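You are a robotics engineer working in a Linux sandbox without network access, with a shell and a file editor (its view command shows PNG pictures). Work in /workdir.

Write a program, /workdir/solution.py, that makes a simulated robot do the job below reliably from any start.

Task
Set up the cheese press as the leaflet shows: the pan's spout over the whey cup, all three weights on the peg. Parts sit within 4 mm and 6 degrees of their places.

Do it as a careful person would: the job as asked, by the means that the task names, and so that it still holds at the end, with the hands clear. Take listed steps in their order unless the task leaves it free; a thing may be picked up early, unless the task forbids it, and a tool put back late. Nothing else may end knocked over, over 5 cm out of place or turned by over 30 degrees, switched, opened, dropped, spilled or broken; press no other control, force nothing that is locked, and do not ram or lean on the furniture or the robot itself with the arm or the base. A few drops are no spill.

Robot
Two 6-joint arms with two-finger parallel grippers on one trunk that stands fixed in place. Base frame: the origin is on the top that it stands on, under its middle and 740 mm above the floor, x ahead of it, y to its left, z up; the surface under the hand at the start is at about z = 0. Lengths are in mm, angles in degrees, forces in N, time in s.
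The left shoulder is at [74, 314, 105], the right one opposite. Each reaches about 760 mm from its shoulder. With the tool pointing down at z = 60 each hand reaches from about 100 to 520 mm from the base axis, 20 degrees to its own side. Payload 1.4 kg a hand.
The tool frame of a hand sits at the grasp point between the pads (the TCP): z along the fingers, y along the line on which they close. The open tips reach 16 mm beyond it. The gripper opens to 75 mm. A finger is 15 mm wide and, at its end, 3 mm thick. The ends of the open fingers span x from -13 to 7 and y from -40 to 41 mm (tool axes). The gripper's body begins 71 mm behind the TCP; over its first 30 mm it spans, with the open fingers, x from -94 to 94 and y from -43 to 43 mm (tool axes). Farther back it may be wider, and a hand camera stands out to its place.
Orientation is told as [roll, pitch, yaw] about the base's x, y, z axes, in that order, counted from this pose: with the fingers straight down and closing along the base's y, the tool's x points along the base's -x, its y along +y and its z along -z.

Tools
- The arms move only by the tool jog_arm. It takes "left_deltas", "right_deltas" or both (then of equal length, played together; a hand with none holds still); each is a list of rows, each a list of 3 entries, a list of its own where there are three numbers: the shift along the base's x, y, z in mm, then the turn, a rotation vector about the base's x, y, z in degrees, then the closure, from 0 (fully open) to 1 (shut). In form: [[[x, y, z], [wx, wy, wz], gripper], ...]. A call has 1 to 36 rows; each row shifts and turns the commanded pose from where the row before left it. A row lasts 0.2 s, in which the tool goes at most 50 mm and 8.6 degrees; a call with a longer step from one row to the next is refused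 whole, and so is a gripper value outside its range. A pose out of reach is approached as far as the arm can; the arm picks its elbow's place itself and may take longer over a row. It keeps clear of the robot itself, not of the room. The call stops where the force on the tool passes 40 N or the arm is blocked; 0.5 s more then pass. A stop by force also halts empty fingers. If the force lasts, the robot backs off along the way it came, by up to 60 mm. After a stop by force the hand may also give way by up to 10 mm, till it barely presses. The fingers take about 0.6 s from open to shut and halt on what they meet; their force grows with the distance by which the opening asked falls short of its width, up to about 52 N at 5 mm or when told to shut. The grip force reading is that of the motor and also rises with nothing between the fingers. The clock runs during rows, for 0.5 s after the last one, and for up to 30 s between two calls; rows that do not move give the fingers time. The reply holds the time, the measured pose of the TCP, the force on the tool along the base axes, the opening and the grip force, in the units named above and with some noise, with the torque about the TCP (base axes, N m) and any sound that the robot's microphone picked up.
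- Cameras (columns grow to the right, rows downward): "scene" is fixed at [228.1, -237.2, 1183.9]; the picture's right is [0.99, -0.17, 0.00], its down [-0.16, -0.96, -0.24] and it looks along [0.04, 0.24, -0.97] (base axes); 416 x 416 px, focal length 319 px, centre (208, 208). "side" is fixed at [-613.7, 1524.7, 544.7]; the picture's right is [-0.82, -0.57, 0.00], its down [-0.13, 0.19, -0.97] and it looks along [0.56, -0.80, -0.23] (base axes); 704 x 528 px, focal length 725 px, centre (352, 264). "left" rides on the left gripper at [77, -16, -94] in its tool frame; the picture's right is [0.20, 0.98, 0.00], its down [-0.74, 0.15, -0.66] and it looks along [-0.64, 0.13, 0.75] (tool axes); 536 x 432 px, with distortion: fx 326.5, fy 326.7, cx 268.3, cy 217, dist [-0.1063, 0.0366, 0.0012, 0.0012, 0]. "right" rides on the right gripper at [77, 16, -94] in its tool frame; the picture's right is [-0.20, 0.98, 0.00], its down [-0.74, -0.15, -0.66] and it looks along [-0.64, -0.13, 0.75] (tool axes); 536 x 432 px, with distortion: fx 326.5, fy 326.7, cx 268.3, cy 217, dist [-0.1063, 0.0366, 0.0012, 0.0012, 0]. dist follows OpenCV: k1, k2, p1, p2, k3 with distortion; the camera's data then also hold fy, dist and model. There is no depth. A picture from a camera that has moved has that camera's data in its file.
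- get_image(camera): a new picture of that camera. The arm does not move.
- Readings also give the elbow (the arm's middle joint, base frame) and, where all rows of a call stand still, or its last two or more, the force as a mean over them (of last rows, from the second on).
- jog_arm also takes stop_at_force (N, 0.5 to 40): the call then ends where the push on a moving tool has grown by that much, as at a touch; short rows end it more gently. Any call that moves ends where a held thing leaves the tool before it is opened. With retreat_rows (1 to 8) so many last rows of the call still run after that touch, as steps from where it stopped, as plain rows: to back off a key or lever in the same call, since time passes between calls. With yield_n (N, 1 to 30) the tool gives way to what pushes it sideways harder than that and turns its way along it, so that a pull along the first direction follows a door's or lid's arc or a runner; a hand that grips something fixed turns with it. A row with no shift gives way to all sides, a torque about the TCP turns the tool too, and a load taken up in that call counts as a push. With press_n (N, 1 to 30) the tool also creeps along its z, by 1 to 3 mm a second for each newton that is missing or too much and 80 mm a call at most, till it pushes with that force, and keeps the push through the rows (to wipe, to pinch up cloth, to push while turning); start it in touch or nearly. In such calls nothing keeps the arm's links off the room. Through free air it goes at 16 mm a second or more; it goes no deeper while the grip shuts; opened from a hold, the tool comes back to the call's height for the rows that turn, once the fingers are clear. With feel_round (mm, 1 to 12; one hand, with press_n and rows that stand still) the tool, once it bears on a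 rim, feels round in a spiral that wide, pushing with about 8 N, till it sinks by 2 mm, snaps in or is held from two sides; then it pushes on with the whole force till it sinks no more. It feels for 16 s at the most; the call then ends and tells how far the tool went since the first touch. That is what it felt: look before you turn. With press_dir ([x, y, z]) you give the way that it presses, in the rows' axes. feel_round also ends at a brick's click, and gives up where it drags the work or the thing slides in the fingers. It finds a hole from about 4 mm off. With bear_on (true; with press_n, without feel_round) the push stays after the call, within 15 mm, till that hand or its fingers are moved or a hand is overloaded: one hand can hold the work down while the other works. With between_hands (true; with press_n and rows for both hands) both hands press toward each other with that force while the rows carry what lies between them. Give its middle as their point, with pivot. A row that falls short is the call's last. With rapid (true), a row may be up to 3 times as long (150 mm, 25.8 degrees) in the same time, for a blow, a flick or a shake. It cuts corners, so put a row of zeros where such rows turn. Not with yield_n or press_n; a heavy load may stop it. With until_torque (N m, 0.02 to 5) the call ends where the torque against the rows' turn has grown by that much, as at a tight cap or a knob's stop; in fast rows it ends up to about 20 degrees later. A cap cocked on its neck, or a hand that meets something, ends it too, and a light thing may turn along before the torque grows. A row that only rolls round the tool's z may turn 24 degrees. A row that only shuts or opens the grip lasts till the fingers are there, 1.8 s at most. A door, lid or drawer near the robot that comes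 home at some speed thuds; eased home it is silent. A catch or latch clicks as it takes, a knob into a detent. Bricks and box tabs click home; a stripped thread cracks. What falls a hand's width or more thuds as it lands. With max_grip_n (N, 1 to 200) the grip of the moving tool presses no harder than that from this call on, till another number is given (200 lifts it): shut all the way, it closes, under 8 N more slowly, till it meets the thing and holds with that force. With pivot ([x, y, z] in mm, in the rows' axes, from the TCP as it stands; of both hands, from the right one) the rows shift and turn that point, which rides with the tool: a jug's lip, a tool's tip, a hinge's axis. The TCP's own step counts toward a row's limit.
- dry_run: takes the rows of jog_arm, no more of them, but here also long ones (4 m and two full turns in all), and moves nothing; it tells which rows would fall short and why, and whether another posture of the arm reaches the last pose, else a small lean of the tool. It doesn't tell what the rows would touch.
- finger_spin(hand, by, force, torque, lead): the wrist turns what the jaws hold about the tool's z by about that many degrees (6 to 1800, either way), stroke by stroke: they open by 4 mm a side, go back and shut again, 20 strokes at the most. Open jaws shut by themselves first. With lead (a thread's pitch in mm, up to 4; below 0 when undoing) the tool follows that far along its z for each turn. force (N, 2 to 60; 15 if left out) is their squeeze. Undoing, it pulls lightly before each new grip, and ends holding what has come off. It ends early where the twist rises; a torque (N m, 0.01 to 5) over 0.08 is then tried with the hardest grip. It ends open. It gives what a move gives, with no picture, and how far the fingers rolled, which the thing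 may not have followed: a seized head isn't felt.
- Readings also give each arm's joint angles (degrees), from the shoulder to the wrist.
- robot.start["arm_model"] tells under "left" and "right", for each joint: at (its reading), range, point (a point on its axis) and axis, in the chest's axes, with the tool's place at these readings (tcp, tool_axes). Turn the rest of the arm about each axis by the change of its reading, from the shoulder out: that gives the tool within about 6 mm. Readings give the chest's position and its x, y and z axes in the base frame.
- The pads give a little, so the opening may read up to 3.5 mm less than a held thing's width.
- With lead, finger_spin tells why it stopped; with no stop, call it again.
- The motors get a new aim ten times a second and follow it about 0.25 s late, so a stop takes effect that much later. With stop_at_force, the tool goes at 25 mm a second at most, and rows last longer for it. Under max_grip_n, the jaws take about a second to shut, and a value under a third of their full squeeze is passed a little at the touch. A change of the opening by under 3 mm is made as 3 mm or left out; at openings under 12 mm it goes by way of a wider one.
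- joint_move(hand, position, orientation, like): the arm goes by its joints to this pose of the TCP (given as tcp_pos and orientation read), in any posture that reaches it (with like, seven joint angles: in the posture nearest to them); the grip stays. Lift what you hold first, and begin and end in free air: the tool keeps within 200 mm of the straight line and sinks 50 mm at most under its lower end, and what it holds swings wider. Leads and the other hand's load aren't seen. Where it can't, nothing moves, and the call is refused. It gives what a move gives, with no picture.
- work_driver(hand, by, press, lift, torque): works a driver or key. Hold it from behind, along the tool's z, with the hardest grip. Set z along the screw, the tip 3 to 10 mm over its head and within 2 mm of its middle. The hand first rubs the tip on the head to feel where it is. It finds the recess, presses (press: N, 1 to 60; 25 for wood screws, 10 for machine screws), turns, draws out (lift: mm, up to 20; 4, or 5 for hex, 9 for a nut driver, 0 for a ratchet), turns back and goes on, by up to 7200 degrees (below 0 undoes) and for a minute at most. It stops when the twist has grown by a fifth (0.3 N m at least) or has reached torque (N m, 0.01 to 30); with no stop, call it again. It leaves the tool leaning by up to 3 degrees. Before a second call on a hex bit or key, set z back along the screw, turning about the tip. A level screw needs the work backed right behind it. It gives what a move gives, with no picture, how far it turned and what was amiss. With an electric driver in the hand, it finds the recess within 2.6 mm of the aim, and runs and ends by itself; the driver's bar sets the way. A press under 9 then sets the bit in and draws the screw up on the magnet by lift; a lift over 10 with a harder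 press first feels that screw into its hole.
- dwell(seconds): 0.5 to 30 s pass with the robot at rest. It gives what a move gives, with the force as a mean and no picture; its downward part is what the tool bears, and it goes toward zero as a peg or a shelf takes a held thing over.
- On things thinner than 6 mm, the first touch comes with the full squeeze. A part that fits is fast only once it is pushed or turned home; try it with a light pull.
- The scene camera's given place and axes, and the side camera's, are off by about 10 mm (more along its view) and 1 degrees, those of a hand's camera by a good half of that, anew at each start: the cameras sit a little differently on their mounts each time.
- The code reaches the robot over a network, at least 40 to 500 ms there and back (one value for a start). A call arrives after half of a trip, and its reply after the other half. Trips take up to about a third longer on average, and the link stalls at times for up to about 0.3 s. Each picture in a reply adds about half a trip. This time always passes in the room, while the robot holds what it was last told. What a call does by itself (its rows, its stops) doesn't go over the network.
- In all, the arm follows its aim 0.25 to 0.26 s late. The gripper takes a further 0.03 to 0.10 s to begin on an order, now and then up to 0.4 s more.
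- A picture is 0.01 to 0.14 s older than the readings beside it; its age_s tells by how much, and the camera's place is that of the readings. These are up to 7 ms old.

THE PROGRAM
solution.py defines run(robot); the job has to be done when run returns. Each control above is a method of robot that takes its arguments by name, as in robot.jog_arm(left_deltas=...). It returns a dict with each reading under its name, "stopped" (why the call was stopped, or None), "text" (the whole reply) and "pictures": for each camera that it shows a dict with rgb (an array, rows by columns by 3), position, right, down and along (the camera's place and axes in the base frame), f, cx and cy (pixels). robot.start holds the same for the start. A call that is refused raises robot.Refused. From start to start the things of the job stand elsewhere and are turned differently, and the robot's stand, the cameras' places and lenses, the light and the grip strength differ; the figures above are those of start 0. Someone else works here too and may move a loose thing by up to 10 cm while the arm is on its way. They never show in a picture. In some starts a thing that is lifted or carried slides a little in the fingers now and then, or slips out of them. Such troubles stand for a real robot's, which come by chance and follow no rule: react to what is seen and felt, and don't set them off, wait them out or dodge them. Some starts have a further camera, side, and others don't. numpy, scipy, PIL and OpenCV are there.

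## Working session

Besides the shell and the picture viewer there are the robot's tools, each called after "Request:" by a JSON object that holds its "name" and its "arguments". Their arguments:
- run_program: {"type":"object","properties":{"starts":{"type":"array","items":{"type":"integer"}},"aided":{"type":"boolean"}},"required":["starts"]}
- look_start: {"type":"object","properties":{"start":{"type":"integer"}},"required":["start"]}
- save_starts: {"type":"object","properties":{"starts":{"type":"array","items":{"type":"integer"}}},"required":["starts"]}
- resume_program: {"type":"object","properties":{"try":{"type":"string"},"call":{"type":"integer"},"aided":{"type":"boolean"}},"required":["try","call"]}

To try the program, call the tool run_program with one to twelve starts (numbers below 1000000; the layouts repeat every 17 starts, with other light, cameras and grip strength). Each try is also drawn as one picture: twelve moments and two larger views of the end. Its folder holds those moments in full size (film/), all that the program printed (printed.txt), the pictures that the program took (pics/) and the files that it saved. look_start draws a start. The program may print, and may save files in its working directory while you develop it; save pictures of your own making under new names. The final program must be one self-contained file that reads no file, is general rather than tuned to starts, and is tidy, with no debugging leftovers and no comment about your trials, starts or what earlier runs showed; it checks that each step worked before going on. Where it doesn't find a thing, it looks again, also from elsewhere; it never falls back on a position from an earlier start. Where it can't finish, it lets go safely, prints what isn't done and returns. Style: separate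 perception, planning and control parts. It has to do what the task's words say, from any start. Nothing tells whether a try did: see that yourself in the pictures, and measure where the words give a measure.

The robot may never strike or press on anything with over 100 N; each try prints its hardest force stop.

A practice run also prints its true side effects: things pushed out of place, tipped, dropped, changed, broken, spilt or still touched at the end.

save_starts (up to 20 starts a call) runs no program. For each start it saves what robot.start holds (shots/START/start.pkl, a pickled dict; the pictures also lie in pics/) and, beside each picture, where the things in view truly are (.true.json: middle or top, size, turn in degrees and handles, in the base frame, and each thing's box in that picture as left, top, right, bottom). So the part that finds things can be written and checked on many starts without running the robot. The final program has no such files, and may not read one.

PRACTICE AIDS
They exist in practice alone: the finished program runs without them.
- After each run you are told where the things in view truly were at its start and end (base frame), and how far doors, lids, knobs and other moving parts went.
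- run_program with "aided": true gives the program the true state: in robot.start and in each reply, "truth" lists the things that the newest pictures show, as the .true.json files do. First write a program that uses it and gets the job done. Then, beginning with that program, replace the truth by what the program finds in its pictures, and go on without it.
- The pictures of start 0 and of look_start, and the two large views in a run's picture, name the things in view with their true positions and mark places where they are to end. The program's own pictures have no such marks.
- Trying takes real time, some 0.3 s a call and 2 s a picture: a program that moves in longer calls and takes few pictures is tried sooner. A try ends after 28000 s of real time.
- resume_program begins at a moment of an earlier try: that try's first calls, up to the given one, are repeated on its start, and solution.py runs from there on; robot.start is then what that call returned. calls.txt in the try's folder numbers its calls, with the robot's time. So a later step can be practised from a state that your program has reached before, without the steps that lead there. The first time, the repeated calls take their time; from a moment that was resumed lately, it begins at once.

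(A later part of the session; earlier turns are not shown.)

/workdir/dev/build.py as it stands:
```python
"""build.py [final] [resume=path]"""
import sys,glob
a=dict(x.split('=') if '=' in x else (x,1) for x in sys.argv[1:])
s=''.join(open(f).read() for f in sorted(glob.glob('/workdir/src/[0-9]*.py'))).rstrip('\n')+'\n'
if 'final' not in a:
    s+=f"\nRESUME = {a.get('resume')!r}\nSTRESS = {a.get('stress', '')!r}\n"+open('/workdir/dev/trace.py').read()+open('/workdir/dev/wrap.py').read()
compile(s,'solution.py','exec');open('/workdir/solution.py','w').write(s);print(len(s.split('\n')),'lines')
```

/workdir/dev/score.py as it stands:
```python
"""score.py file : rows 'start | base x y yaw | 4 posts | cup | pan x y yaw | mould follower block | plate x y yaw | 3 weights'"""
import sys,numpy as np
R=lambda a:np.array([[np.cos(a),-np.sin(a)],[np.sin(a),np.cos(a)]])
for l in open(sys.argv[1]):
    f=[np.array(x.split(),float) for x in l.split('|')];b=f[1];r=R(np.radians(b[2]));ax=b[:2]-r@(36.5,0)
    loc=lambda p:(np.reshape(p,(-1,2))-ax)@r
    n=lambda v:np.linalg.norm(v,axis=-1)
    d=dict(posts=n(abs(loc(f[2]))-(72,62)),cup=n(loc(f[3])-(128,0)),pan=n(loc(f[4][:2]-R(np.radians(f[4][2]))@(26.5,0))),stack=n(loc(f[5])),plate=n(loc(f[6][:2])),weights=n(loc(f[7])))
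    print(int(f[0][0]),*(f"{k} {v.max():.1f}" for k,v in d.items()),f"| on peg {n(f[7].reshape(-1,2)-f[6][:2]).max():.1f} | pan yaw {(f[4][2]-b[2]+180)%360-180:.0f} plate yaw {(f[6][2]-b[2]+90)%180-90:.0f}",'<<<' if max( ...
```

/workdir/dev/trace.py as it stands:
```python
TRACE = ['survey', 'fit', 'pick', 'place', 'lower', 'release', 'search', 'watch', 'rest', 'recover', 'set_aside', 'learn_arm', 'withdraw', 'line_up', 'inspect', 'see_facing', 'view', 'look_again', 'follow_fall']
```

```bash
cd /workdir && python3 dev/build.py final && python3 dev/lint.py; cp solution.py tmp/final_032.py; rm -rf tmp/src_032; cp -r src tmp/src_032; wc -l solution.py; tail -5 solution.py; head -30 solution.py
```

```text
2311 lines
unused def run
[(1715, 'def open(self, width):'), (1907, 'self.hands[limb].open(OPENING)'), (2305, "print(f'Stopped: {trouble}.')"), (2308, "print('Not in place:', ', '.join(thing.kind.name for thing, _ in job.t"), (2310, "print('The cheese press is set up.')")]
2310 solution.py
    job.withdraw()
    if job.todo or not job.done:
        print('Not in place:', ', '.join(thing.kind.name for thing, _ in job.todo) or 'all parts')
    else:
        print('The cheese press is set up.')
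"""Sets up the cheese press: cup, pan, mould, follower, block, four posts, plate, three weights.

Perception fits outline models of the parts to the pictures and fuses the fits in one Kalman
filter, which also learns how far the arms and cameras lie from their readings. Planning picks
grasps, viewpoints and collision-free routes. Control moves the soft arms on to a pose. The job
takes the leaflet's steps in order and checks each one. Units are mm and degrees.
"""
from collections import namedtuple
from contextlib import suppress
from functools import lru_cache

import cv2
import numpy as np
from scipy.linalg import block_diag
from scipy.spatial import ConvexHull, KDTree
from scipy.spatial.transform import Rotation

# ======================================================================================
# Geometry
# ======================================================================================

DEG = np.pi / 180
norm = np.linalg.norm


def spin(vector):
    """Rotation matrices of rotation vectors."""
    vector = np.array(vector, float)
    matrices = Rotation.from_rotvec(vector.reshape(-1, 3), degrees=True).as_matrix()
    return matrices.reshape(vector.shape[:-1] + (3, 3))
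```

Request:
{"name": "run_program", "arguments": {"starts": [1100,1101,1102,1103,1104,1105,1106,1107,1108,1109,1110,1111], "aided": false}}

```text
start 1100: the program ran to its end; ended at 369 s after 157 calls; force stops 0; side effects: none; picture: runs/032_start1100/film.png
truly, at the start (base frame, mm): cheese press base middle [349.0, 71.0, 27.0], turned -111.0 degrees; guide post middle [505.0, 550.0, 101.0], turned -90.0 degrees; guide post middle [505.0, 495.0, 101.0], turned -90.0 degrees; guide post middle [505.0, 440.0, 101.0], turned -90.0 degrees; guide post middle [505.0, 385.0, 101.0], turned -90.0 degrees; whey cup middle [261.0, -525.0, 26.0], turned -12.0 degrees; drip pan middle [225.0, -317.0, 18.0], turned 95.0 degrees; filled cheese mould middle [390.0, -271.0, 48.0], turned -172.0 degrees; round follower middle [430.0, -395.0, 27.0], turned -90.0 degrees; pusher block middle [373.0, -499.0, 31.0], turned -168.0 degrees; pressing plate middle [389.0, 452.0, 61.0], turned -90.0 degrees; iron weight middle [235.0, 320.0, 20.0], turned -89.0 degrees; iron weight middle [369.0, 301.0, 21.0], turned -127.0 degrees; iron weight middle [470.0, 313.0, 21.0], turned -90.0 degrees; right press board middle [345.0, -365.0, 4.0], turned -90.0 degrees; left press board middle [390.0, 425.0, 17.0], turned -90.0 degrees
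truly, at the end (base frame, mm): cheese press base middle [349.0, 71.0, 27.0], turned -111.0 degrees; guide post middle [505.0, 550.0, 101.0], turned -90.0 degrees; guide post middle [505.0, 495.0, 101.0], turned -90.0 degrees; guide post middle [505.0, 440.0, 101.0], turned -90.0 degrees; guide post middle [505.0, 385.0, 101.0], turned -90.0 degrees; whey cup middle [413.0, -112.0, 26.0], turned -83.0 degrees; drip pan middle [225.0, -317.0, 18.0], turned 95.0 degrees; filled cheese mould middle [390.0, -271.0, 48.0], turned -172.0 degrees; round follower middle [430.0, -395.0, 27.0], turned -90.0 degrees; pusher block middle [373.0, -499.0, 31.0], turned -168.0 degrees; pressing plate middle [389.0, 452.0, 61.0], turned -90.0 degrees; iron weight middle [235.0, 320.0, 20.0], turned -89.0 degrees; iron weight middle [369.0, 301.0, 21.0], turned -127.0 degrees; iron weight middle [470.0, 313.0, 21.0], turned -90.0 degrees; right press board middle [345.0, -365.0, 4.0], turned -90.0 degrees; left press board middle [390.0, 425.0, 17.0], turned -90.0 degrees
Stopped: the whey cup is not in its place: the whey cup was not in sight.
Not in place: whey cup, drip pan, cheese mould, follower, pusher block, guide post, guide post, guide post, guide post, pressing plate, weight, weight, weight

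start 1101: the program ran to its end; ended at 846 s after 784 calls; force stops 0; side effects: none; picture: runs/032_start1101/film.png
truly, at the start (base frame, mm): cheese press base middle [317.0, 67.0, 27.0], turned -101.0 degrees; guide post middle [505.0, 550.0, 101.0], turned -90.0 degrees; guide post middle [505.0, 495.0, 101.0], turned -90.0 degrees; guide post middle [505.0, 440.0, 101.0], turned -90.0 degrees; guide post middle [505.0, 385.0, 101.0], turned -90.0 degrees; whey cup middle [418.0, -497.0, 28.0], turned 165.0 degrees; drip pan middle [218.0, -287.0, 18.0], turned -109.0 degrees; filled cheese mould middle [401.0, -276.0, 48.0], turned -94.0 degrees; round follower middle [408.0, -376.0, 27.0], turned -99.0 degrees; pusher block middle [232.0, -496.0, 31.0], turned 20.0 degrees; pressing plate middle [274.0, 469.0, 61.0], turned 20.0 degrees; iron weight middle [290.0, 313.0, 21.0], turned -90.0 degrees; iron weight middle [446.0, 419.0, 21.0], turned 174.0 degrees; iron weight middle [470.0, 313.0, 21.0], turned -90.0 degrees; right press board middle [321.0, -356.0, 4.0], turned -94.0 degrees; left press board middle [390.0, 425.0, 17.0], turned -90.0 degrees
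truly, at the end (base frame, mm): cheese press base middle [317.0, 67.0, 27.0], turned -101.0 degrees; guide post middle [277.0, 185.0, 113.0], turned -147.0 degrees; guide post middle [250.0, 44.0, 113.0], turned -166.0 degrees; guide post middle [398.0, 162.0, 113.0], turned -131.0 degrees; guide post middle [372.0, 21.0, 113.0], turned -141.0 degrees; whey cup middle [301.0, -22.0, 26.0], turned -96.0 degrees; drip pan middle [319.0, 78.0, 60.0], turned -101.0 degrees; filled cheese mould middle [323.0, 103.0, 96.0], turned -38.0 degrees; round follower middle [324.0, 103.0, 129.0], turned -31.0 degrees; pusher block middle [325.0, 104.0, 145.0], turned 149.0 degrees; pressing plate middle [323.0, 104.0, 220.0], turned -100.0 degrees; iron weight middle [323.0, 103.0, 247.0], turned -155.0 degrees; iron weight middle [323.0, 104.0, 221.0], turned 128.0 degrees; iron weight middle [324.0, 104.0, 195.0], turned -136.0 degrees; right press board middle [321.0, -356.0, 4.0], turned -94.0 degrees; left press board middle [390.0, 425.0, 17.0], turned -90.0 degrees
The cheese press is set up.

start 1102: the program ran to its end; ended at 1243 s after 1032 calls; force stops 0; side effects: none; picture: runs/032_start1102/film.png
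truly, at the start (base frame, mm): cheese press base middle [342.0, 150.0, 27.0], turned -170.0 degrees; guide post middle [505.0, 550.0, 101.0], turned -90.0 degrees; guide post middle [505.0, 495.0, 101.0], turned -90.0 degrees; guide post middle [505.0, 440.0, 101.0], turned -90.0 degrees; guide post middle [505.0, 385.0, 101.0], turned -90.0 degrees; whey cup middle [207.0, -502.0, 28.0], turned 177.0 degrees; drip pan middle [268.0, -363.0, 18.0], turned 89.0 degrees; filled cheese mould middle [408.0, -274.0, 48.0], turned 6.0 degrees; round follower middle [417.0, -470.0, 27.0], turned 109.0 degrees; pusher block middle [305.0, -521.0, 31.0], turned -121.0 degrees; pressing plate middle [330.0, 470.0, 61.0], turned -90.0 degrees; iron weight middle [452.0, 399.0, 21.0], turned -2.0 degrees; iron weight middle [258.0, 320.0, 21.0], turned -39.0 degrees; iron weight middle [470.0, 313.0, 21.0], turned -90.0 degrees; right press board middle [329.0, -385.0, 4.0], turned -92.0 degrees; left press board middle [390.0, 425.0, 17.0], turned -90.0 degrees
truly, at the end (base frame, mm): cheese press base middle [342.0, 150.0, 27.0], turned -170.0 degrees; guide post middle [296.0, 205.0, 113.0], turned -140.0 degrees; guide post middle [319.0, 84.0, 113.0], turned -160.0 degrees; guide post middle [438.0, 231.0, 113.0], turned -119.0 degrees; guide post middle [460.0, 109.0, 113.0], turned -125.0 degrees; whey cup middle [253.0, 133.0, 26.0], turned -102.0 degrees; drip pan middle [352.0, 151.0, 60.0], turned -166.0 degrees; filled cheese mould middle [379.0, 158.0, 96.0], turned 68.0 degrees; round follower middle [380.0, 158.0, 129.0], turned -180.0 degrees; pusher block middle [380.0, 158.0, 145.0], turned -26.0 degrees; pressing plate middle [379.0, 157.0, 220.0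], turned -170.0 degrees; iron weight middle [378.0, 157.0, 221.0], turned -34.0 degrees; iron weight middle [378.0, 157.0, 247.0], turned -22.0 degrees; iron weight middle [378.0, 158.0, 195.0], turned -49.0 degrees; right press board middle [329.0, -385.0, 4.0], turned -92.0 degrees; left press board middle [390.0, 425.0, 17.0], turned -90.0 degrees
The cheese press is set up.

start 1103: the program ran to its end; ended at 932 s after 797 calls; force stops 0; side effects: none; picture: runs/032_start1103/film.png
truly, at the start (base frame, mm): cheese press base middle [326.0, 71.0, 27.0], turned -103.0 degrees; guide post middle [505.0, 550.0, 101.0], turned -90.0 degrees; guide post middle [505.0, 495.0, 101.0], turned -90.0 degrees; guide post middle [505.0, 440.0, 101.0], turned -90.0 degrees; guide post middle [505.0, 385.0, 101.0], turned -90.0 degrees; whey cup middle [293.0, -474.0, 28.0], turned 20.0 degrees; drip pan middle [257.0, -218.0, 18.0], turned 116.0 degrees; filled cheese mould middle [420.0, -280.0, 48.0], turned -90.0 degrees; round follower middle [432.0, -494.0, 27.0], turned 61.0 degrees; pusher block middle [293.0, -392.0, 31.0], turned -70.0 degrees; pressing plate middle [330.0, 470.0, 61.0], turned -90.0 degrees; iron weight middle [260.0, 307.0, 21.0], turned 122.0 degrees; iron weight middle [385.0, 297.0, 21.0], turned -98.0 degrees; iron weight middle [470.0, 313.0, 21.0], turned -90.0 degrees; right press board middle [345.0, -365.0, 4.0], turned -90.0 degrees; left press board middle [390.0, 425.0, 17.0], turned -90.0 degrees
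truly, at the end (base frame, mm): cheese press base middle [326.0, 71.0, 27.0], turned -103.0 degrees; guide post middle [289.0, 190.0, 113.0], turned -151.0 degrees; guide post middle [258.0, 49.0, 113.0], turned -175.0 degrees; guide post middle [410.0, 163.0, 113.0], turned -133.0 degrees; guide post middle [378.0, 22.0, 113.0], turned -143.0 degrees; whey cup middle [304.0, -18.0, 26.0], turned 148.0 degrees; drip pan middle [327.0, 81.0, 60.0], turned -103.0 degrees; filled cheese mould middle [335.0, 108.0, 96.0], turned -36.0 degrees; round follower middle [335.0, 107.0, 129.0], turned 131.0 degrees; pusher block middle [336.0, 107.0, 145.0], turned -18.0 degrees; pressing plate middle [335.0, 107.0, 220.0], turned -103.0 degrees; iron weight middle [336.0, 107.0, 247.0], turned 53.0 degrees; iron weight middle [336.0, 106.0, 221.0], turned -96.0 degrees; iron weight middle [336.0, 107.0, 195.0], turned -112.0 degrees; right press board middle [345.0, -365.0, 4.0], turned -90.0 degrees; left press board middle [390.0, 425.0, 17.0], turned -90.0 degrees
The cheese press is set up.

start 1104: the program ran to its end; ended at 819 s after 736 calls; force stops 0; side effects: none; picture: runs/032_start1104/film.png
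truly, at the start (base frame, mm): cheese press base middle [246.0, 102.0, 27.0], turned -122.0 degrees; guide post middle [505.0, 550.0, 101.0], turned -90.0 degrees; guide post middle [505.0, 495.0, 101.0], turned -90.0 degrees; guide post middle [505.0, 440.0, 101.0], turned -90.0 degrees; guide post middle [505.0, 385.0, 101.0], turned -90.0 degrees; whey cup middle [268.0, -490.0, 28.0], turned 81.0 degrees; drip pan middle [257.0, -214.0, 18.0], turned -61.0 degrees; filled cheese mould middle [411.0, -234.0, 48.0], turned -178.0 degrees; round follower middle [448.0, -485.0, 27.0], turned -173.0 degrees; pusher block middle [183.0, -462.0, 28.0], turned 26.0 degrees; pressing plate middle [286.0, 470.0, 61.0], turned -156.0 degrees; iron weight middle [290.0, 313.0, 21.0], turned -90.0 degrees; iron weight middle [380.0, 313.0, 21.0], turned -90.0 degrees; iron weight middle [469.0, 289.0, 21.0], turned -140.0 degrees; right press board middle [345.0, -365.0, 4.0], turned -90.0 degrees; left press board middle [390.0, 425.0, 17.0], turned -90.0 degrees
truly, at the end (base frame, mm): cheese press base middle [246.0, 102.0, 27.0], turned -122.0 degrees; guide post middle [252.0, 227.0, 113.0], turned -139.0 degrees; guide post middle [175.0, 105.0, 113.0], turned -169.0 degrees; guide post middle [357.0, 160.0, 113.0], turned -133.0 degrees; guide post middle [280.0, 39.0, 113.0], turned -148.0 degrees; whey cup middle [196.0, 25.0, 26.0], turned -176.0 degrees; drip pan middle [250.0, 112.0, 60.0], turned -125.0 degrees; filled cheese mould middle [265.0, 134.0, 96.0], turned -120.0 degrees; round follower middle [266.0, 133.0, 129.0], turned -97.0 degrees; pusher block middle [266.0, 132.0, 145.0], turned -146.0 degrees; pressing plate middle [266.0, 133.0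, 220.0], turned 58.0 degrees; iron weight middle [265.0, 133.0, 247.0], turned -59.0 degrees; iron weight middle [265.0, 133.0, 221.0], turned -99.0 degrees; iron weight middle [265.0, 134.0, 195.0], turned -180.0 degrees; right press board middle [345.0, -365.0, 4.0], turned -90.0 degrees; left press board middle [390.0, 425.0, 17.0], turned -90.0 degrees
The cheese press is set up.

start 1105: the program ran to its end; ended at 1034 s after 877 calls; force stops 0; side effects: none; picture: runs/032_start1105/film.png
truly, at the start (base frame, mm): cheese press base middle [297.0, 138.0, 27.0], turned -8.0 degrees; guide post middle [504.0, 553.0, 101.0], turned -90.0 degrees; guide post middle [504.0, 498.0, 101.0], turned -90.0 degrees; guide post middle [504.0, 443.0, 101.0], turned -90.0 degrees; guide post middle [504.0, 388.0, 101.0], turned -90.0 degrees; whey cup middle [231.0, -482.0, 28.0], turned -23.0 degrees; drip pan middle [267.0, -210.0, 18.0], turned -114.0 degrees; filled cheese mould middle [429.0, -242.0, 48.0], turned -159.0 degrees; round follower middle [430.0, -395.0, 27.0], turned -90.0 degrees; pusher block middle [322.0, -391.0, 31.0], turned 161.0 degrees; pressing plate middle [329.0, 472.0, 61.0], turned -90.0 degrees; iron weight middle [226.0, 312.0, 18.0], turned 40.0 degrees; iron weight middle [313.0, 291.0, 21.0], turned -180.0 degrees; iron weight middle [469.0, 316.0, 21.0], turned -90.0 degrees; right press board middle [345.0, -365.0, 4.0], turned -90.0 degrees; left press board middle [389.0, 427.0, 17.0], turned -90.0 degrees
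truly, at the end (base frame, mm): cheese press base middle [297.0, 138.0, 27.0], turned -8.0 degrees; guide post middle [198.0, 214.0, 113.0], turned -148.0 degrees; guide post middle [182.0, 91.0, 113.0], turned -168.0 degrees; guide post middle [341.0, 195.0, 113.0], turned -127.0 degrees; guide post middle [324.0, 72.0, 113.0], turned -138.0 degrees; whey cup middle [387.0, 128.0, 26.0], turned 139.0 degrees; drip pan middle [288.0, 138.0, 60.0], turned -8.0 degrees; filled cheese mould middle [260.0, 143.0, 96.0], turned -100.0 degrees; round follower middle [261.0, 144.0, 129.0], turned 1.0 degrees; pusher block middle [261.0, 145.0, 145.0], turned -98.0 degrees; pressing plate middle [263.0, 144.0, 220.0], turned 172.0 degrees; iron weight middle [262.0, 144.0, 247.0], turned -29.0 degrees; iron weight middle [261.0, 144.0, 221.0], turned -168.0 degrees; iron weight middle [263.0, 142.0, 195.0], turned -98.0 degrees; right press board middle [345.0, -365.0, 4.0], turned -90.0 degrees; left press board middle [389.0, 427.0, 17.0], turned -90.0 degrees
The cheese press is set up.

start 1106: the program ran to its end; ended at 1062 s after 727 calls; force stops 0; side effects: none; picture: runs/032_start1106/film.png
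truly, at the start (base frame, mm): cheese press base middle [395.0, 76.0, 27.0], turned -97.0 degrees; guide post middle [505.0, 550.0, 101.0], turned -90.0 degrees; guide post middle [505.0, 495.0, 101.0], turned -90.0 degrees; guide post middle [505.0, 440.0, 101.0], turned -90.0 degrees; guide post middle [505.0, 385.0, 101.0], turned -90.0 degrees; whey cup middle [210.0, -462.0, 28.0], turned -7.0 degrees; drip pan middle [248.0, -215.0, 18.0], turned -56.0 degrees; filled cheese mould middle [420.0, -280.0, 48.0], turned -90.0 degrees; round follower middle [430.0, -395.0, 27.0], turned -90.0 degrees; pusher block middle [440.0, -530.0, 28.0], turned -143.0 degrees; pressing plate middle [303.0, 447.0, 61.0], turned 3.0 degrees; iron weight middle [290.0, 313.0, 21.0], turned -90.0 degrees; iron weight middle [380.0, 313.0, 21.0], turned -90.0 degrees; iron weight middle [470.0, 313.0, 21.0], turned -90.0 degrees; right press board middle [345.0, -365.0, 4.0], turned -90.0 degrees; left press board middle [390.0, 425.0, 17.0], turned -90.0 degrees
truly, at the end (base frame, mm): cheese press base middle [395.0, 76.0, 27.0], turned -97.0 degrees; guide post middle [346.0, 191.0, 113.0], turned -142.0 degrees; guide post middle [329.0, 48.0, 113.0], turned -162.0 degrees; guide post middle [470.0, 176.0, 113.0], turned -125.0 degrees; guide post middle [452.0, 34.0, 113.0], turned -137.0 degrees; whey cup middle [384.0, -14.0, 26.0], turned 136.0 degrees; drip pan middle [395.0, 86.0, 60.0], turned -98.0 degrees; filled cheese mould middle [399.0, 112.0, 96.0], turned -48.0 degrees; round follower middle [400.0, 112.0, 129.0], turned -32.0 degrees; pusher block middle [401.0, 113.0, 145.0], turned -55.0 degrees; pressing plate middle [398.0, 113.0, 220.0], turned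 -97.0 degrees; iron weight middle [397.0, 114.0, 247.0], turned -152.0 degrees; iron weight middle [397.0, 113.0, 221.0], turned -131.0 degrees; iron weight middle [398.0, 112.0, 195.0], turned -126.0 degrees; right press board middle [345.0, -365.0, 4.0], turned -90.0 degrees; left press board middle [390.0, 425.0, 17.0], turned -90.0 degrees
The cheese press is set up.

start 1107: the program ran to its end; ended at 812 s after 748 calls; force stops 0; side effects: none; picture: runs/032_start1107/film.png
truly, at the start (base frame, mm): cheese press base middle [333.0, 94.0, 27.0], turned 176.0 degrees; guide post middle [503.0, 552.0, 101.0], turned -89.0 degrees; guide post middle [504.0, 497.0, 101.0], turned -89.0 degrees; guide post middle [505.0, 442.0, 101.0], turned -89.0 degrees; guide post middle [506.0, 387.0, 101.0], turned -89.0 degrees; whey cup middle [295.0, -484.0, 28.0], turned -174.0 degrees; drip pan middle [238.0, -339.0, 18.0], turned 61.0 degrees; filled cheese mould middle [402.0, -284.0, 48.0], turned -86.0 degrees; round follower middle [419.0, -398.0, 27.0], turned -86.0 degrees; pusher block middle [180.0, -511.0, 28.0], turned -109.0 degrees; pressing plate middle [357.0, 476.0, 61.0], turned -86.0 degrees; iron weight middle [250.0, 316.0, 21.0], turned -59.0 degrees; iron weight middle [388.0, 294.0, 21.0], turned -21.0 degrees; iron weight middle [472.0, 314.0, 21.0], turned -89.0 degrees; right press board middle [333.0, -374.0, 4.0], turned -86.0 degrees; left press board middle [390.0, 425.0, 17.0], turned -89.0 degrees
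truly, at the end (base frame, mm): cheese press base middle [333.0, 94.0, 27.0], turned 176.0 degrees; guide post middle [302.0, 159.0, 113.0], turned -150.0 degrees; guide post middle [293.0, 35.0, 113.0], turned -171.0 degrees; guide post middle [445.0, 149.0, 113.0], turned -130.0 degrees; guide post middle [437.0, 26.0, 113.0], turned -135.0 degrees; whey cup middle [243.0, 101.0, 26.0], turned -131.0 degrees; drip pan middle [341.0, 95.0, 60.0], turned 176.0 degrees; filled cheese mould middle [368.0, 93.0, 96.0], turned -31.0 degrees; round follower middle [368.0, 92.0, 129.0], turned -24.0 degrees; pusher block middle [368.0, 91.0, 145.0], turned 36.0 degrees; pressing plate middle [369.0, 93.0, 220.0], turned 176.0 degrees; iron weight middle [369.0, 95.0, 247.0], turned -41.0 degrees; iron weight middle [370.0, 93.0, 221.0], turned -64.0 degrees; iron weight middle [370.0, 94.0, 195.0], turned -116.0 degrees; right press board middle [333.0, -374.0, 4.0], turned -86.0 degrees; left press board middle [390.0, 425.0, 17.0], turned -89.0 degrees
The cheese press is set up.

start 1108: the program ran to its end; ended at 1069 s after 988 calls; force stops 0; side effects: none; picture: runs/032_start1108/film.png
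truly, at the start (base frame, mm): cheese press base middle [330.0, 217.0, 27.0], turned -171.0 degrees; guide post middle [482.0, 638.0, 101.0], turned -90.0 degrees; guide post middle [481.0, 583.0, 101.0], turned -90.0 degrees; guide post middle [481.0, 528.0, 101.0], turned -90.0 degrees; guide post middle [481.0, 473.0, 101.0], turned -90.0 degrees; whey cup middle [182.0, -383.0, 25.0], turned -25.0 degrees; drip pan middle [207.0, -218.0, 18.0], turned -106.0 degrees; filled cheese mould middle [432.0, -182.0, 48.0], turned -174.0 degrees; round follower middle [430.0, -295.0, 27.0], turned -90.0 degrees; pusher block middle [408.0, -389.0, 31.0], turned -171.0 degrees; pressing plate middle [327.0, 574.0, 61.0], turned 5.0 degrees; iron weight middle [265.0, 402.0, 21.0], turned -90.0 degrees; iron weight middle [355.0, 402.0, 21.0], turned -90.0 degrees; iron weight middle [445.0, 401.0, 21.0], turned -90.0 degrees; right press board middle [345.0, -265.0, 4.0], turned -90.0 degrees; left press board middle [366.0, 514.0, 17.0], turned -90.0 degrees
truly, at the end (base frame, mm): cheese press base middle [330.0, 217.0, 27.0], turned -171.0 degrees; guide post middle [284.0, 272.0, 113.0], turned -135.0 degrees; guide post middle [305.0, 150.0, 113.0], turned -157.0 degrees; guide post middle [426.0, 296.0, 113.0], turned -130.0 degrees; guide post middle [447.0, 173.0, 113.0], turned -141.0 degrees; whey cup middle [240.0, 200.0, 26.0], turned -172.0 degrees; drip pan middle [339.0, 218.0, 60.0], turned -170.0 degrees; filled cheese mould middle [366.0, 222.0, 96.0], turned -85.0 degrees; round follower middle [365.0, 223.0, 129.0], turned -30.0 degrees; pusher block middle [364.0, 223.0, 145.0], turned -106.0 degrees; pressing plate middle [366.0, 221.0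, 220.0], turned 9.0 degrees; iron weight middle [365.0, 221.0, 247.0], turned -77.0 degrees; iron weight middle [366.0, 222.0, 221.0], turned -130.0 degrees; iron weight middle [364.0, 222.0, 195.0], turned -115.0 degrees; right press board middle [345.0, -265.0, 4.0], turned -90.0 degrees; left press board middle [366.0, 514.0, 17.0], turned -90.0 degrees
The cheese press is set up.

start 1109: the program ran to its end; ended at 908 s after 807 calls; force stops 0; side effects: none; picture: runs/032_start1109/film.png
truly, at the start (base frame, mm): cheese press base middle [363.0, 83.0, 27.0], turned -95.0 degrees; guide post middle [482.0, 548.0, 101.0], turned -87.0 degrees; guide post middle [485.0, 493.0, 101.0], turned -87.0 degrees; guide post middle [488.0, 438.0, 101.0], turned -87.0 degrees; guide post middle [490.0, 383.0, 101.0], turned -87.0 degrees; whey cup middle [255.0, -470.0, 28.0], turned -90.0 degrees; drip pan middle [237.0, -329.0, 18.0], turned 84.0 degrees; filled cheese mould middle [420.0, -280.0, 48.0], turned -90.0 degrees; round follower middle [430.0, -395.0, 27.0], turned -90.0 degrees; pusher block middle [377.0, -512.0, 31.0], turned 82.0 degrees; pressing plate middle [344.0, 465.0, 61.0], turned 12.0 degrees; iron weight middle [279.0, 301.0, 21.0], turned -87.0 degrees; iron weight middle [359.0, 320.0, 21.0], turned 87.0 degrees; iron weight middle [459.0, 309.0, 21.0], turned -87.0 degrees; right press board middle [345.0, -365.0, 4.0], turned -90.0 degrees; left press board middle [373.0, 417.0, 17.0], turned -87.0 degrees
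truly, at the end (base frame, mm): cheese press base middle [363.0, 83.0, 27.0], turned -95.0 degrees; guide post middle [312.0, 197.0, 113.0], turned -140.0 degrees; guide post middle [299.0, 54.0, 113.0], turned -155.0 degrees; guide post middle [435.0, 185.0, 113.0], turned -123.0 degrees; guide post middle [421.0, 42.0, 113.0], turned -135.0 degrees; whey cup middle [355.0, -7.0, 26.0], turned 33.0 degrees; drip pan middle [365.0, 93.0, 60.0], turned -96.0 degrees; filled cheese mould middle [367.0, 120.0, 96.0], turned -40.0 degrees; round follower middle [367.0, 118.0, 129.0], turned -19.0 degrees; pusher block middle [366.0, 117.0, 145.0], turned -157.0 degrees; pressing plate middle [366.0, 118.0, 220.0], turned -96.0 degrees; iron weight middle [365.0, 118.0, 247.0], turned -75.0 degrees; iron weight middle [366.0, 117.0, 221.0], turned 43.0 degrees; iron weight middle [365.0, 118.0, 195.0], turned -130.0 degrees; right press board middle [345.0, -365.0, 4.0], turned -90.0 degrees; left press board middle [373.0, 417.0, 17.0], turned -87.0 degrees
The cheese press is set up.

start 1110: the program ran to its end; ended at 928 s after 803 calls; force stops 0; side effects: none; picture: runs/032_start1110/film.png
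truly, at the start (base frame, mm): cheese press base middle [350.0, 171.0, 27.0], turned 159.0 degrees; guide post middle [511.0, 607.0, 101.0], turned -92.0 degrees; guide post middle [509.0, 552.0, 101.0], turned -92.0 degrees; guide post middle [508.0, 497.0, 101.0], turned -92.0 degrees; guide post middle [506.0, 442.0, 101.0], turned -92.0 degrees; whey cup middle [317.0, -440.0, 28.0], turned -160.0 degrees; drip pan middle [231.0, -260.0, 18.0], turned 131.0 degrees; filled cheese mould middle [409.0, -183.0, 48.0], turned -147.0 degrees; round follower middle [430.0, -345.0, 27.0], turned -90.0 degrees; pusher block middle [465.0, -451.0, 31.0], turned -91.0 degrees; pressing plate middle [334.0, 532.0, 61.0], turned -92.0 degrees; iron weight middle [232.0, 371.0, 20.0], turned -60.0 degrees; iron weight middle [368.0, 357.0, 21.0], turned -1.0 degrees; iron weight middle [447.0, 355.0, 21.0], turned -12.0 degrees; right press board middle [345.0, -315.0, 4.0], turned -90.0 degrees; left press board middle [392.0, 485.0, 17.0], turned -92.0 degrees
truly, at the end (base frame, mm): cheese press base middle [350.0, 171.0, 27.0], turned 159.0 degrees; guide post middle [339.0, 241.0, 113.0], turned -132.0 degrees; guide post middle [295.0, 126.0, 113.0], turned -164.0 degrees; guide post middle [474.0, 189.0, 113.0], turned -142.0 degrees; guide post middle [429.0, 74.0, 113.0], turned -141.0 degrees; whey cup middle [266.0, 204.0, 26.0], turned -42.0 degrees; drip pan middle [361.0, 168.0, 60.0], turned 158.0 degrees; filled cheese mould middle [385.0, 158.0, 96.0], turned -101.0 degrees; round follower middle [386.0, 157.0, 129.0], turned -37.0 degrees; pusher block middle [386.0, 156.0, 145.0], turned -28.0 degrees; pressing plate middle [384.0, 158.0, 220.0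], turned 159.0 degrees; iron weight middle [383.0, 158.0, 247.0], turned -145.0 degrees; iron weight middle [384.0, 159.0, 221.0], turned -47.0 degrees; iron weight middle [385.0, 157.0, 195.0], turned -48.0 degrees; right press board middle [345.0, -315.0, 4.0], turned -90.0 degrees; left press board middle [392.0, 485.0, 17.0], turned -92.0 degrees
The cheese press is set up.

start 1111: the program ran to its end; ended at 1051 s after 749 calls; force stops 0; side effects: none; picture: runs/032_start1111/film.png
truly, at the start (base frame, mm): cheese press base middle [246.0, 127.0, 27.0], turned -172.0 degrees; guide post middle [500.0, 552.0, 101.0], turned -89.0 degrees; guide post middle [501.0, 497.0, 101.0], turned -89.0 degrees; guide post middle [502.0, 442.0, 101.0], turned -89.0 degrees; guide post middle [502.0, 387.0, 101.0], turned -89.0 degrees; whey cup middle [325.0, -268.0, 28.0], turned -14.0 degrees; drip pan middle [186.0, -210.0, 17.0], turned 97.0 degrees; filled cheese mould middle [294.0, -400.0, 48.0], turned -95.0 degrees; round follower middle [428.0, -405.0, 27.0], turned -90.0 degrees; pusher block middle [431.0, -488.0, 31.0], turned 83.0 degrees; pressing plate middle [307.0, 466.0, 61.0], turned 95.0 degrees; iron weight middle [257.0, 295.0, 21.0], turned -63.0 degrees; iron weight middle [356.0, 303.0, 21.0], turned -1.0 degrees; iron weight middle [441.0, 295.0, 21.0], turned -66.0 degrees; right press board middle [343.0, -375.0, 4.0], turned -90.0 degrees; left press board middle [387.0, 426.0, 17.0], turned -89.0 degrees
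truly, at the end (base frame, mm): cheese press base middle [246.0, 127.0, 27.0], turned -172.0 degrees; guide post middle [203.0, 184.0, 113.0], turned -148.0 degrees; guide post middle [219.0, 61.0, 113.0], turned -177.0 degrees; guide post middle [345.0, 203.0, 113.0], turned -127.0 degrees; guide post middle [362.0, 80.0, 113.0], turned -137.0 degrees; whey cup middle [155.0, 115.0, 26.0], turned -17.0 degrees; drip pan middle [256.0, 128.0, 60.0], turned -172.0 degrees; filled cheese mould middle [282.0, 133.0, 96.0], turned -9.0 degrees; round follower middle [281.0, 131.0, 129.0], turned -8.0 degrees; pusher block middle [280.0, 130.0, 145.0], turned 175.0 degrees; pressing plate middle [283.0, 132.0, 220.0], turned 8.0 degrees; iron weight middle [282.0, 132.0, 247.0], turned -50.0 degrees; iron weight middle [282.0, 132.0, 221.0], turned -8.0 degrees; iron weight middle [282.0, 131.0, 195.0], turned -59.0 degrees; right press board middle [343.0, -375.0, 4.0], turned -90.0 degrees; left press board middle [387.0, 426.0, 17.0], turned -89.0 degrees
The cheese press is set up.
```

```bash
cd /workdir && head -2 tmp/b028.txt && cat > tmp/b032.txt <<'EOF'
1101|317 67 -101|277 185 250 44 398 162 372 21|301 -22|319 78 -101|323 103 324 103 325 104|323 104 -100|323 103 323 104 324 104
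1102|342 150 -170|296 205 319 84 438 231 460 109|253 133|352 151 -166|379 158 380 158 380 158|379 157 -170|378 157 378 157 378 158
1103|326 71 -103|289 190 258 49 410 163 378 22|304 -18|327 81 -103|335 108 335 107 336 107|335 107 -103|336 107 336 106 336 107
1104|246 102 -122|252 227 175 105 357 160 280 39|196 25|250 112 -125|265 134 266 133 266 132|266 133 58|265 133 265 133 265 134
1105|297 138 -8|198 214 182 91 341 195 324 72|387 128|288 138 -8|260 143 261 144 261 145|263 144 172|262 144 261 144 263 142
1106|395 76 -97|346 191 329 48 470 176 452 34|384 -14|395 86 -98|399 112 400 112 401 113|398 113 -97|397 114 397 113 398 112
1107|333 94 176|302 159 293 35 445 149 437 26|243 101|341 95 176|368 93 368 92 368 91|369 93 176|369 95 370 93 370 94
1108|330 217 -171|284 272 305 150 426 296 447 173|240 200|339 218 -170|366 222 365 223 364 223|366 221 9|365 221 366 222 364 222
1109|363 83 -95|312 197 299 54 435 185 421 42|355 -7|365 93 -96|367 120 367 118 366 117|366 118 -96|365 118 366 117 365 118
1110|350 171 159|339 241 295 126 474 189 429 74|266 204|361 168 158|385 158 386 157 386 156|384 158 159|383 158 384 159 385 157
1111|246 127 -172|203 184 219 61 345 203 362 80|155 115|256 128 -172|282 133 281 131 280 130|283 132 8|282 132 282 132 282 131
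EOF
python3 dev/score.py tmp/b032.txt; for d in runs/032_*; do echo $d $(ls $d/pics/*_scene.png | xargs -n1 basename | tr '\n' ' '); done; cat runs/032_start1100/calls.txt | tr '\n' ';'; ls runs/032_start1100/pics/*.png | xargs -n1 basename | tr '\n' ' '; cat dev/pics.py
```

```text
1030|398 53 -93|341 164 334 21 465 159 458 15|392 -37|399 62 -93|399 90 397 90 397 90|400 90 -92|399 91 399 91 399 90
1031|348 93 164|331 162 298 43 470 122 436 3|261 117|357 90 164|383 83 384 83 384 82|384 84 164|383 83 385 84 384 84
1101 posts 1.1 cup 1.7 pan 1.2 stack 1.6 plate 1.5 weights 1.5 | on peg 1.0 | pan yaw 0 plate yaw 1 
1102 posts 1.7 cup 1.6 pan 1.1 stack 2.6 plate 1.2 weights 1.7 | on peg 1.4 | pan yaw 4 plate yaw 0 
1103 posts 1.4 cup 1.4 pan 1.3 stack 1.8 plate 0.9 weights 1.9 | on peg 1.4 | pan yaw 0 plate yaw 0 
1104 posts 1.5 cup 1.6 pan 0.8 stack 1.2 plate 0.7 weights 1.1 | on peg 1.4 | pan yaw -3 plate yaw 0 
1105 posts 1.3 cup 2.8 pan 1.7 stack 1.9 plate 2.3 weights 2.4 | on peg 2.0 | pan yaw 0 plate yaw 0 
1106 posts 0.8 cup 0.8 pan 0.8 stack 1.7 plate 1.6 weights 3.0 | on peg 1.4 | pan yaw -1 plate yaw 0 
1107 posts 1.4 cup 1.4 pan 2.6 stack 2.1 plate 1.6 weights 3.6 | on peg 2.0 | pan yaw 0 plate yaw 0 <<<
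1108 posts 1.7 cup 2.7 pan 1.0 stack 2.1 plate 1.7 weights 2.2 | on peg 2.2 | pan yaw 1 plate yaw 0 
1109 posts 1.4 cup 1.2 pan 1.6 stack 2.4 plate 1.4 weights 2.4 | on peg 1.0 | pan yaw -1 plate yaw -1 
1110 posts 1.1 cup 1.4 pan 1.5 stack 2.7 plate 0.1 weights 1.3 | on peg 1.4 | pan yaw -1 plate yaw 0 
1111 posts 1.0 cup 0.8 pan 0.4 stack 3.0 plate 0.9 weights 1.1 | on peg 1.4 | pan yaw 0 plate yaw 0 
runs/032_start1100 000_scene.png 007_scene.png 086_scene.png 103_scene.png 120_scene.png 136_scene.png 152_scene.png 167_scene.png 182_scene.png
runs/032_start1101 000_scene.png 007_scene.png
runs/032_start1102 000_scene.png 007_scene.png 066_scene.png 701_scene.png 795_scene.png 912_scene.png
runs/032_start1103 000_scene.png 007_scene.png 759_scene.png
runs/032_start1104 000_scene.png 007_scene.png
runs/032_start1105 000_scene.png 007_scene.png
runs/032_start1106 000_scene.png 007_scene.png
runs/032_start1107 000_scene.png 007_scene.png
runs/032_start1108 000_scene.png 007_scene.png 873_scene.png
runs/032_start1109 000_scene.png 007_scene.png 671_scene.png 703_scene.png
runs/032_start1110 000_scene.png 007_scene.png
runs/032_start1111 000_scene.png 007_scene.png
1 0.3 s dry_run;2 5.9 s jog_arm;3 6.2 s dry_run;4 12.4 s jog_arm;5 12.7 s get_image;6 27.1 s get_image;7 27.9 s get_image;8 29.1 s dry_run;9 36.2 s jog_arm;10 36.6 s get_image;11 38.7 s dry_run;12 42.7 s jog_arm;13 43.0 s get_image;14 44.8 s dry_run;15 50.2 s jog_arm;16 50.5 s get_image;17 51.6 s dry_run;18 54.4 s jog_arm;19 55.2 s dry_run;20 62.5 s jog_arm;21 62.7 s get_image;22 65.3 s dry_run;23 67.7 s jog_arm;24 68.1 s get_image;25 69.6 s dry_run;26 73.6 s jog_arm;27 73.9 s get_image;28 75.0 s dry_run;29 80.8 s jog_arm;30 82.0 s dry_run;31 85.4 s jog_arm;32 85.8 s get_image;33 87.3 s dry_run;34 89.3 s jog_arm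;35 89.6 s get_image;36 90.4 s dry_run;37 92.3 s jog_arm;38 95.1 s jog_arm;39 95.4 s dry_run;40 97.6 s jog_arm;41 97.9 s get_image;42 99.8 s dry_run;43 108.9 s jog_arm;44 110.5 s jog_arm;45 110.8 s dry_run;46 112.0 s jog_arm;47 113.5 s jog_arm;48 113.9 s dry_run;49 116.1 s jog_arm;50 116.4 s get_image;51 117.5 s get_image;52 119.1 s dry_run;53 121.0 s jog_arm;54 122.3 s jog_arm;55 122.5 s get_image;56 124.0 s dry_run;57 127.4 s jog_arm;58 127.7 s get_image;59 129.1 s dry_run;60 132.1 s jog_arm;61 132.5 s get_image;62 133.5 s dry_run;63 138.2 s jog_arm;64 138.5 s dry_run;65 146.1 s jog_arm;66 146.4 s get_image;67 148.5 s dry_run;68 153.5 s jog_arm;69 153.8 s get_image;70 155.7 s dry_run;71 159.2 s jog_arm;72 159.5 s get_image;73 161.6 s dry_run;74 167.2 s jog_arm;75 167.4 s get_image;76 169.0 s dry_run;77 174.6 s jog_arm;78 174.9 s dry_run;79 181.9 s jog_arm;80 182.2 s get_image;81 184.7 s dry_run;82 189.9 s jog_arm;83 190.2 s get_image;84 192.0 s dry_run;85 195.2 s jog_arm;86 195.5 s get_image;87 197.4 s dry_run;88 202.4 s jog_arm;89 202.7 s get_image;90 203.8 s dry_run;91 209.0 s jog_arm;92 209.3 s dry_run;93 215.4 s jog_arm;94 215.7 s get_image;95 217.7 s dry_run;96 222.7 s jog_arm;97 223.0 s get_image;98 225.0 s dry_run;99 228.6 s jog_arm;100 228.9 s get_image;101 230.8 s dry_run;102 236.3 s jog_arm;103 236.6 s get_image;104 237.9 s dry_run;105 243.3 s jog_arm;106 243.7 s dry_run;107 247.9 s jog_arm;108 248.2 s get_image;109 250.0 s dry_run;110 255.0 s jog_arm;111 255.3 s get_image;112 257.2 s dry_run;113 260.6 s jog_arm;114 260.9 s get_image;115 263.4 s dry_run;116 269.1 s jog_arm;117 269.4 s get_image;118 270.8 s dry_run;119 276.6 s jog_arm;120 277.0 s dry_run;121 283.4 s jog_arm;122 283.7 s get_image;123 285.7 s dry_run;124 291.0 s jog_arm;125 291.3 s get_image;126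 293.2 s dry_run;127 296.3 s jog_arm;128 296.6 s get_image;129 298.3 s dry_run;130 305.0 s jog_arm;131 305.3 s get_image;132 306.5 s dry_run;133 313.1 s jog_arm;134 313.5 s dry_run;135 319.7 s jog_arm;136 319.9 s get_image;137 321.9 s dry_run;138 327.1 s jog_arm;139 327.3 s get_image;140 329.3 s dry_run;141 332.9 s jog_arm;142 333.2 s get_image;143 335.1 s dry_run;144 340.7 s jog_arm;145 341.0 s get_image;146 342.4 s dry_run;147 347.8 s jog_arm;148 348.1 s dry_run;149 352.2 s jog_arm;150 352.4 s get_image;151 354.4 s dry_run;152 359.4 s jog_arm;153 359.7 s get_image;154 361.0 s dry_run;155 364.4 s jog_arm;156 365.0 s dry_run;157 368.6 s jog_arm;000_left.png 000_right.png 000_scene.png 000_side.png 007_scene.png 008_left.png 010_right.png 014_left.png 018_left.png 022_left.png 029_right.png 033_right.png 037_right.png 043_right.png 047_right.png 055_right.png 066_right.png 067_left.png 072_right.png 075_right.png 079_left.png 086_scene.png 089_right.png 093_right.png 097_left.png 103_scene.png 106_right.png 110_right.png 114_left.png 120_scene.png 123_right.png 127_right.png 130_left.png 136_scene.png 139_right.png 142_right.png 146_left.png 152_scene.png 155_right.png 158_right.png 162_left.png 167_scene.png 170_right.png 173_right.png 177_left.png 182_scene.png 185_right.png """helpers to replay the pictures of a final-build run"""
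import glob,os,json,pickle,sys
os.environ.setdefault('OPENBLAS_NUM_THREADS','1')
for _f in sorted(glob.glob(os.environ.get('SRC','/workdir/src')+'/[0-9]*.py')): exec(compile(open(_f).read(),_f,'exec'))
np.set_printoptions(precision=1,suppress=True,linewidth=170)
def data(f):
    d=json.load(open(f[:-4]+'.json'));d['rgb']=cv2.imread(f)[...,::-1];return d
def pics(run): return [f for f in sorted(glob.glob(f'/workdir/runs/{run}/pics/*.png')) if '/000_' not in f]
class R: pass
def job_of(n):
    r=R();r.start=pickle.load(open(f'/workdir/shots/{n}/start.pkl','rb'));return Job(r)
```

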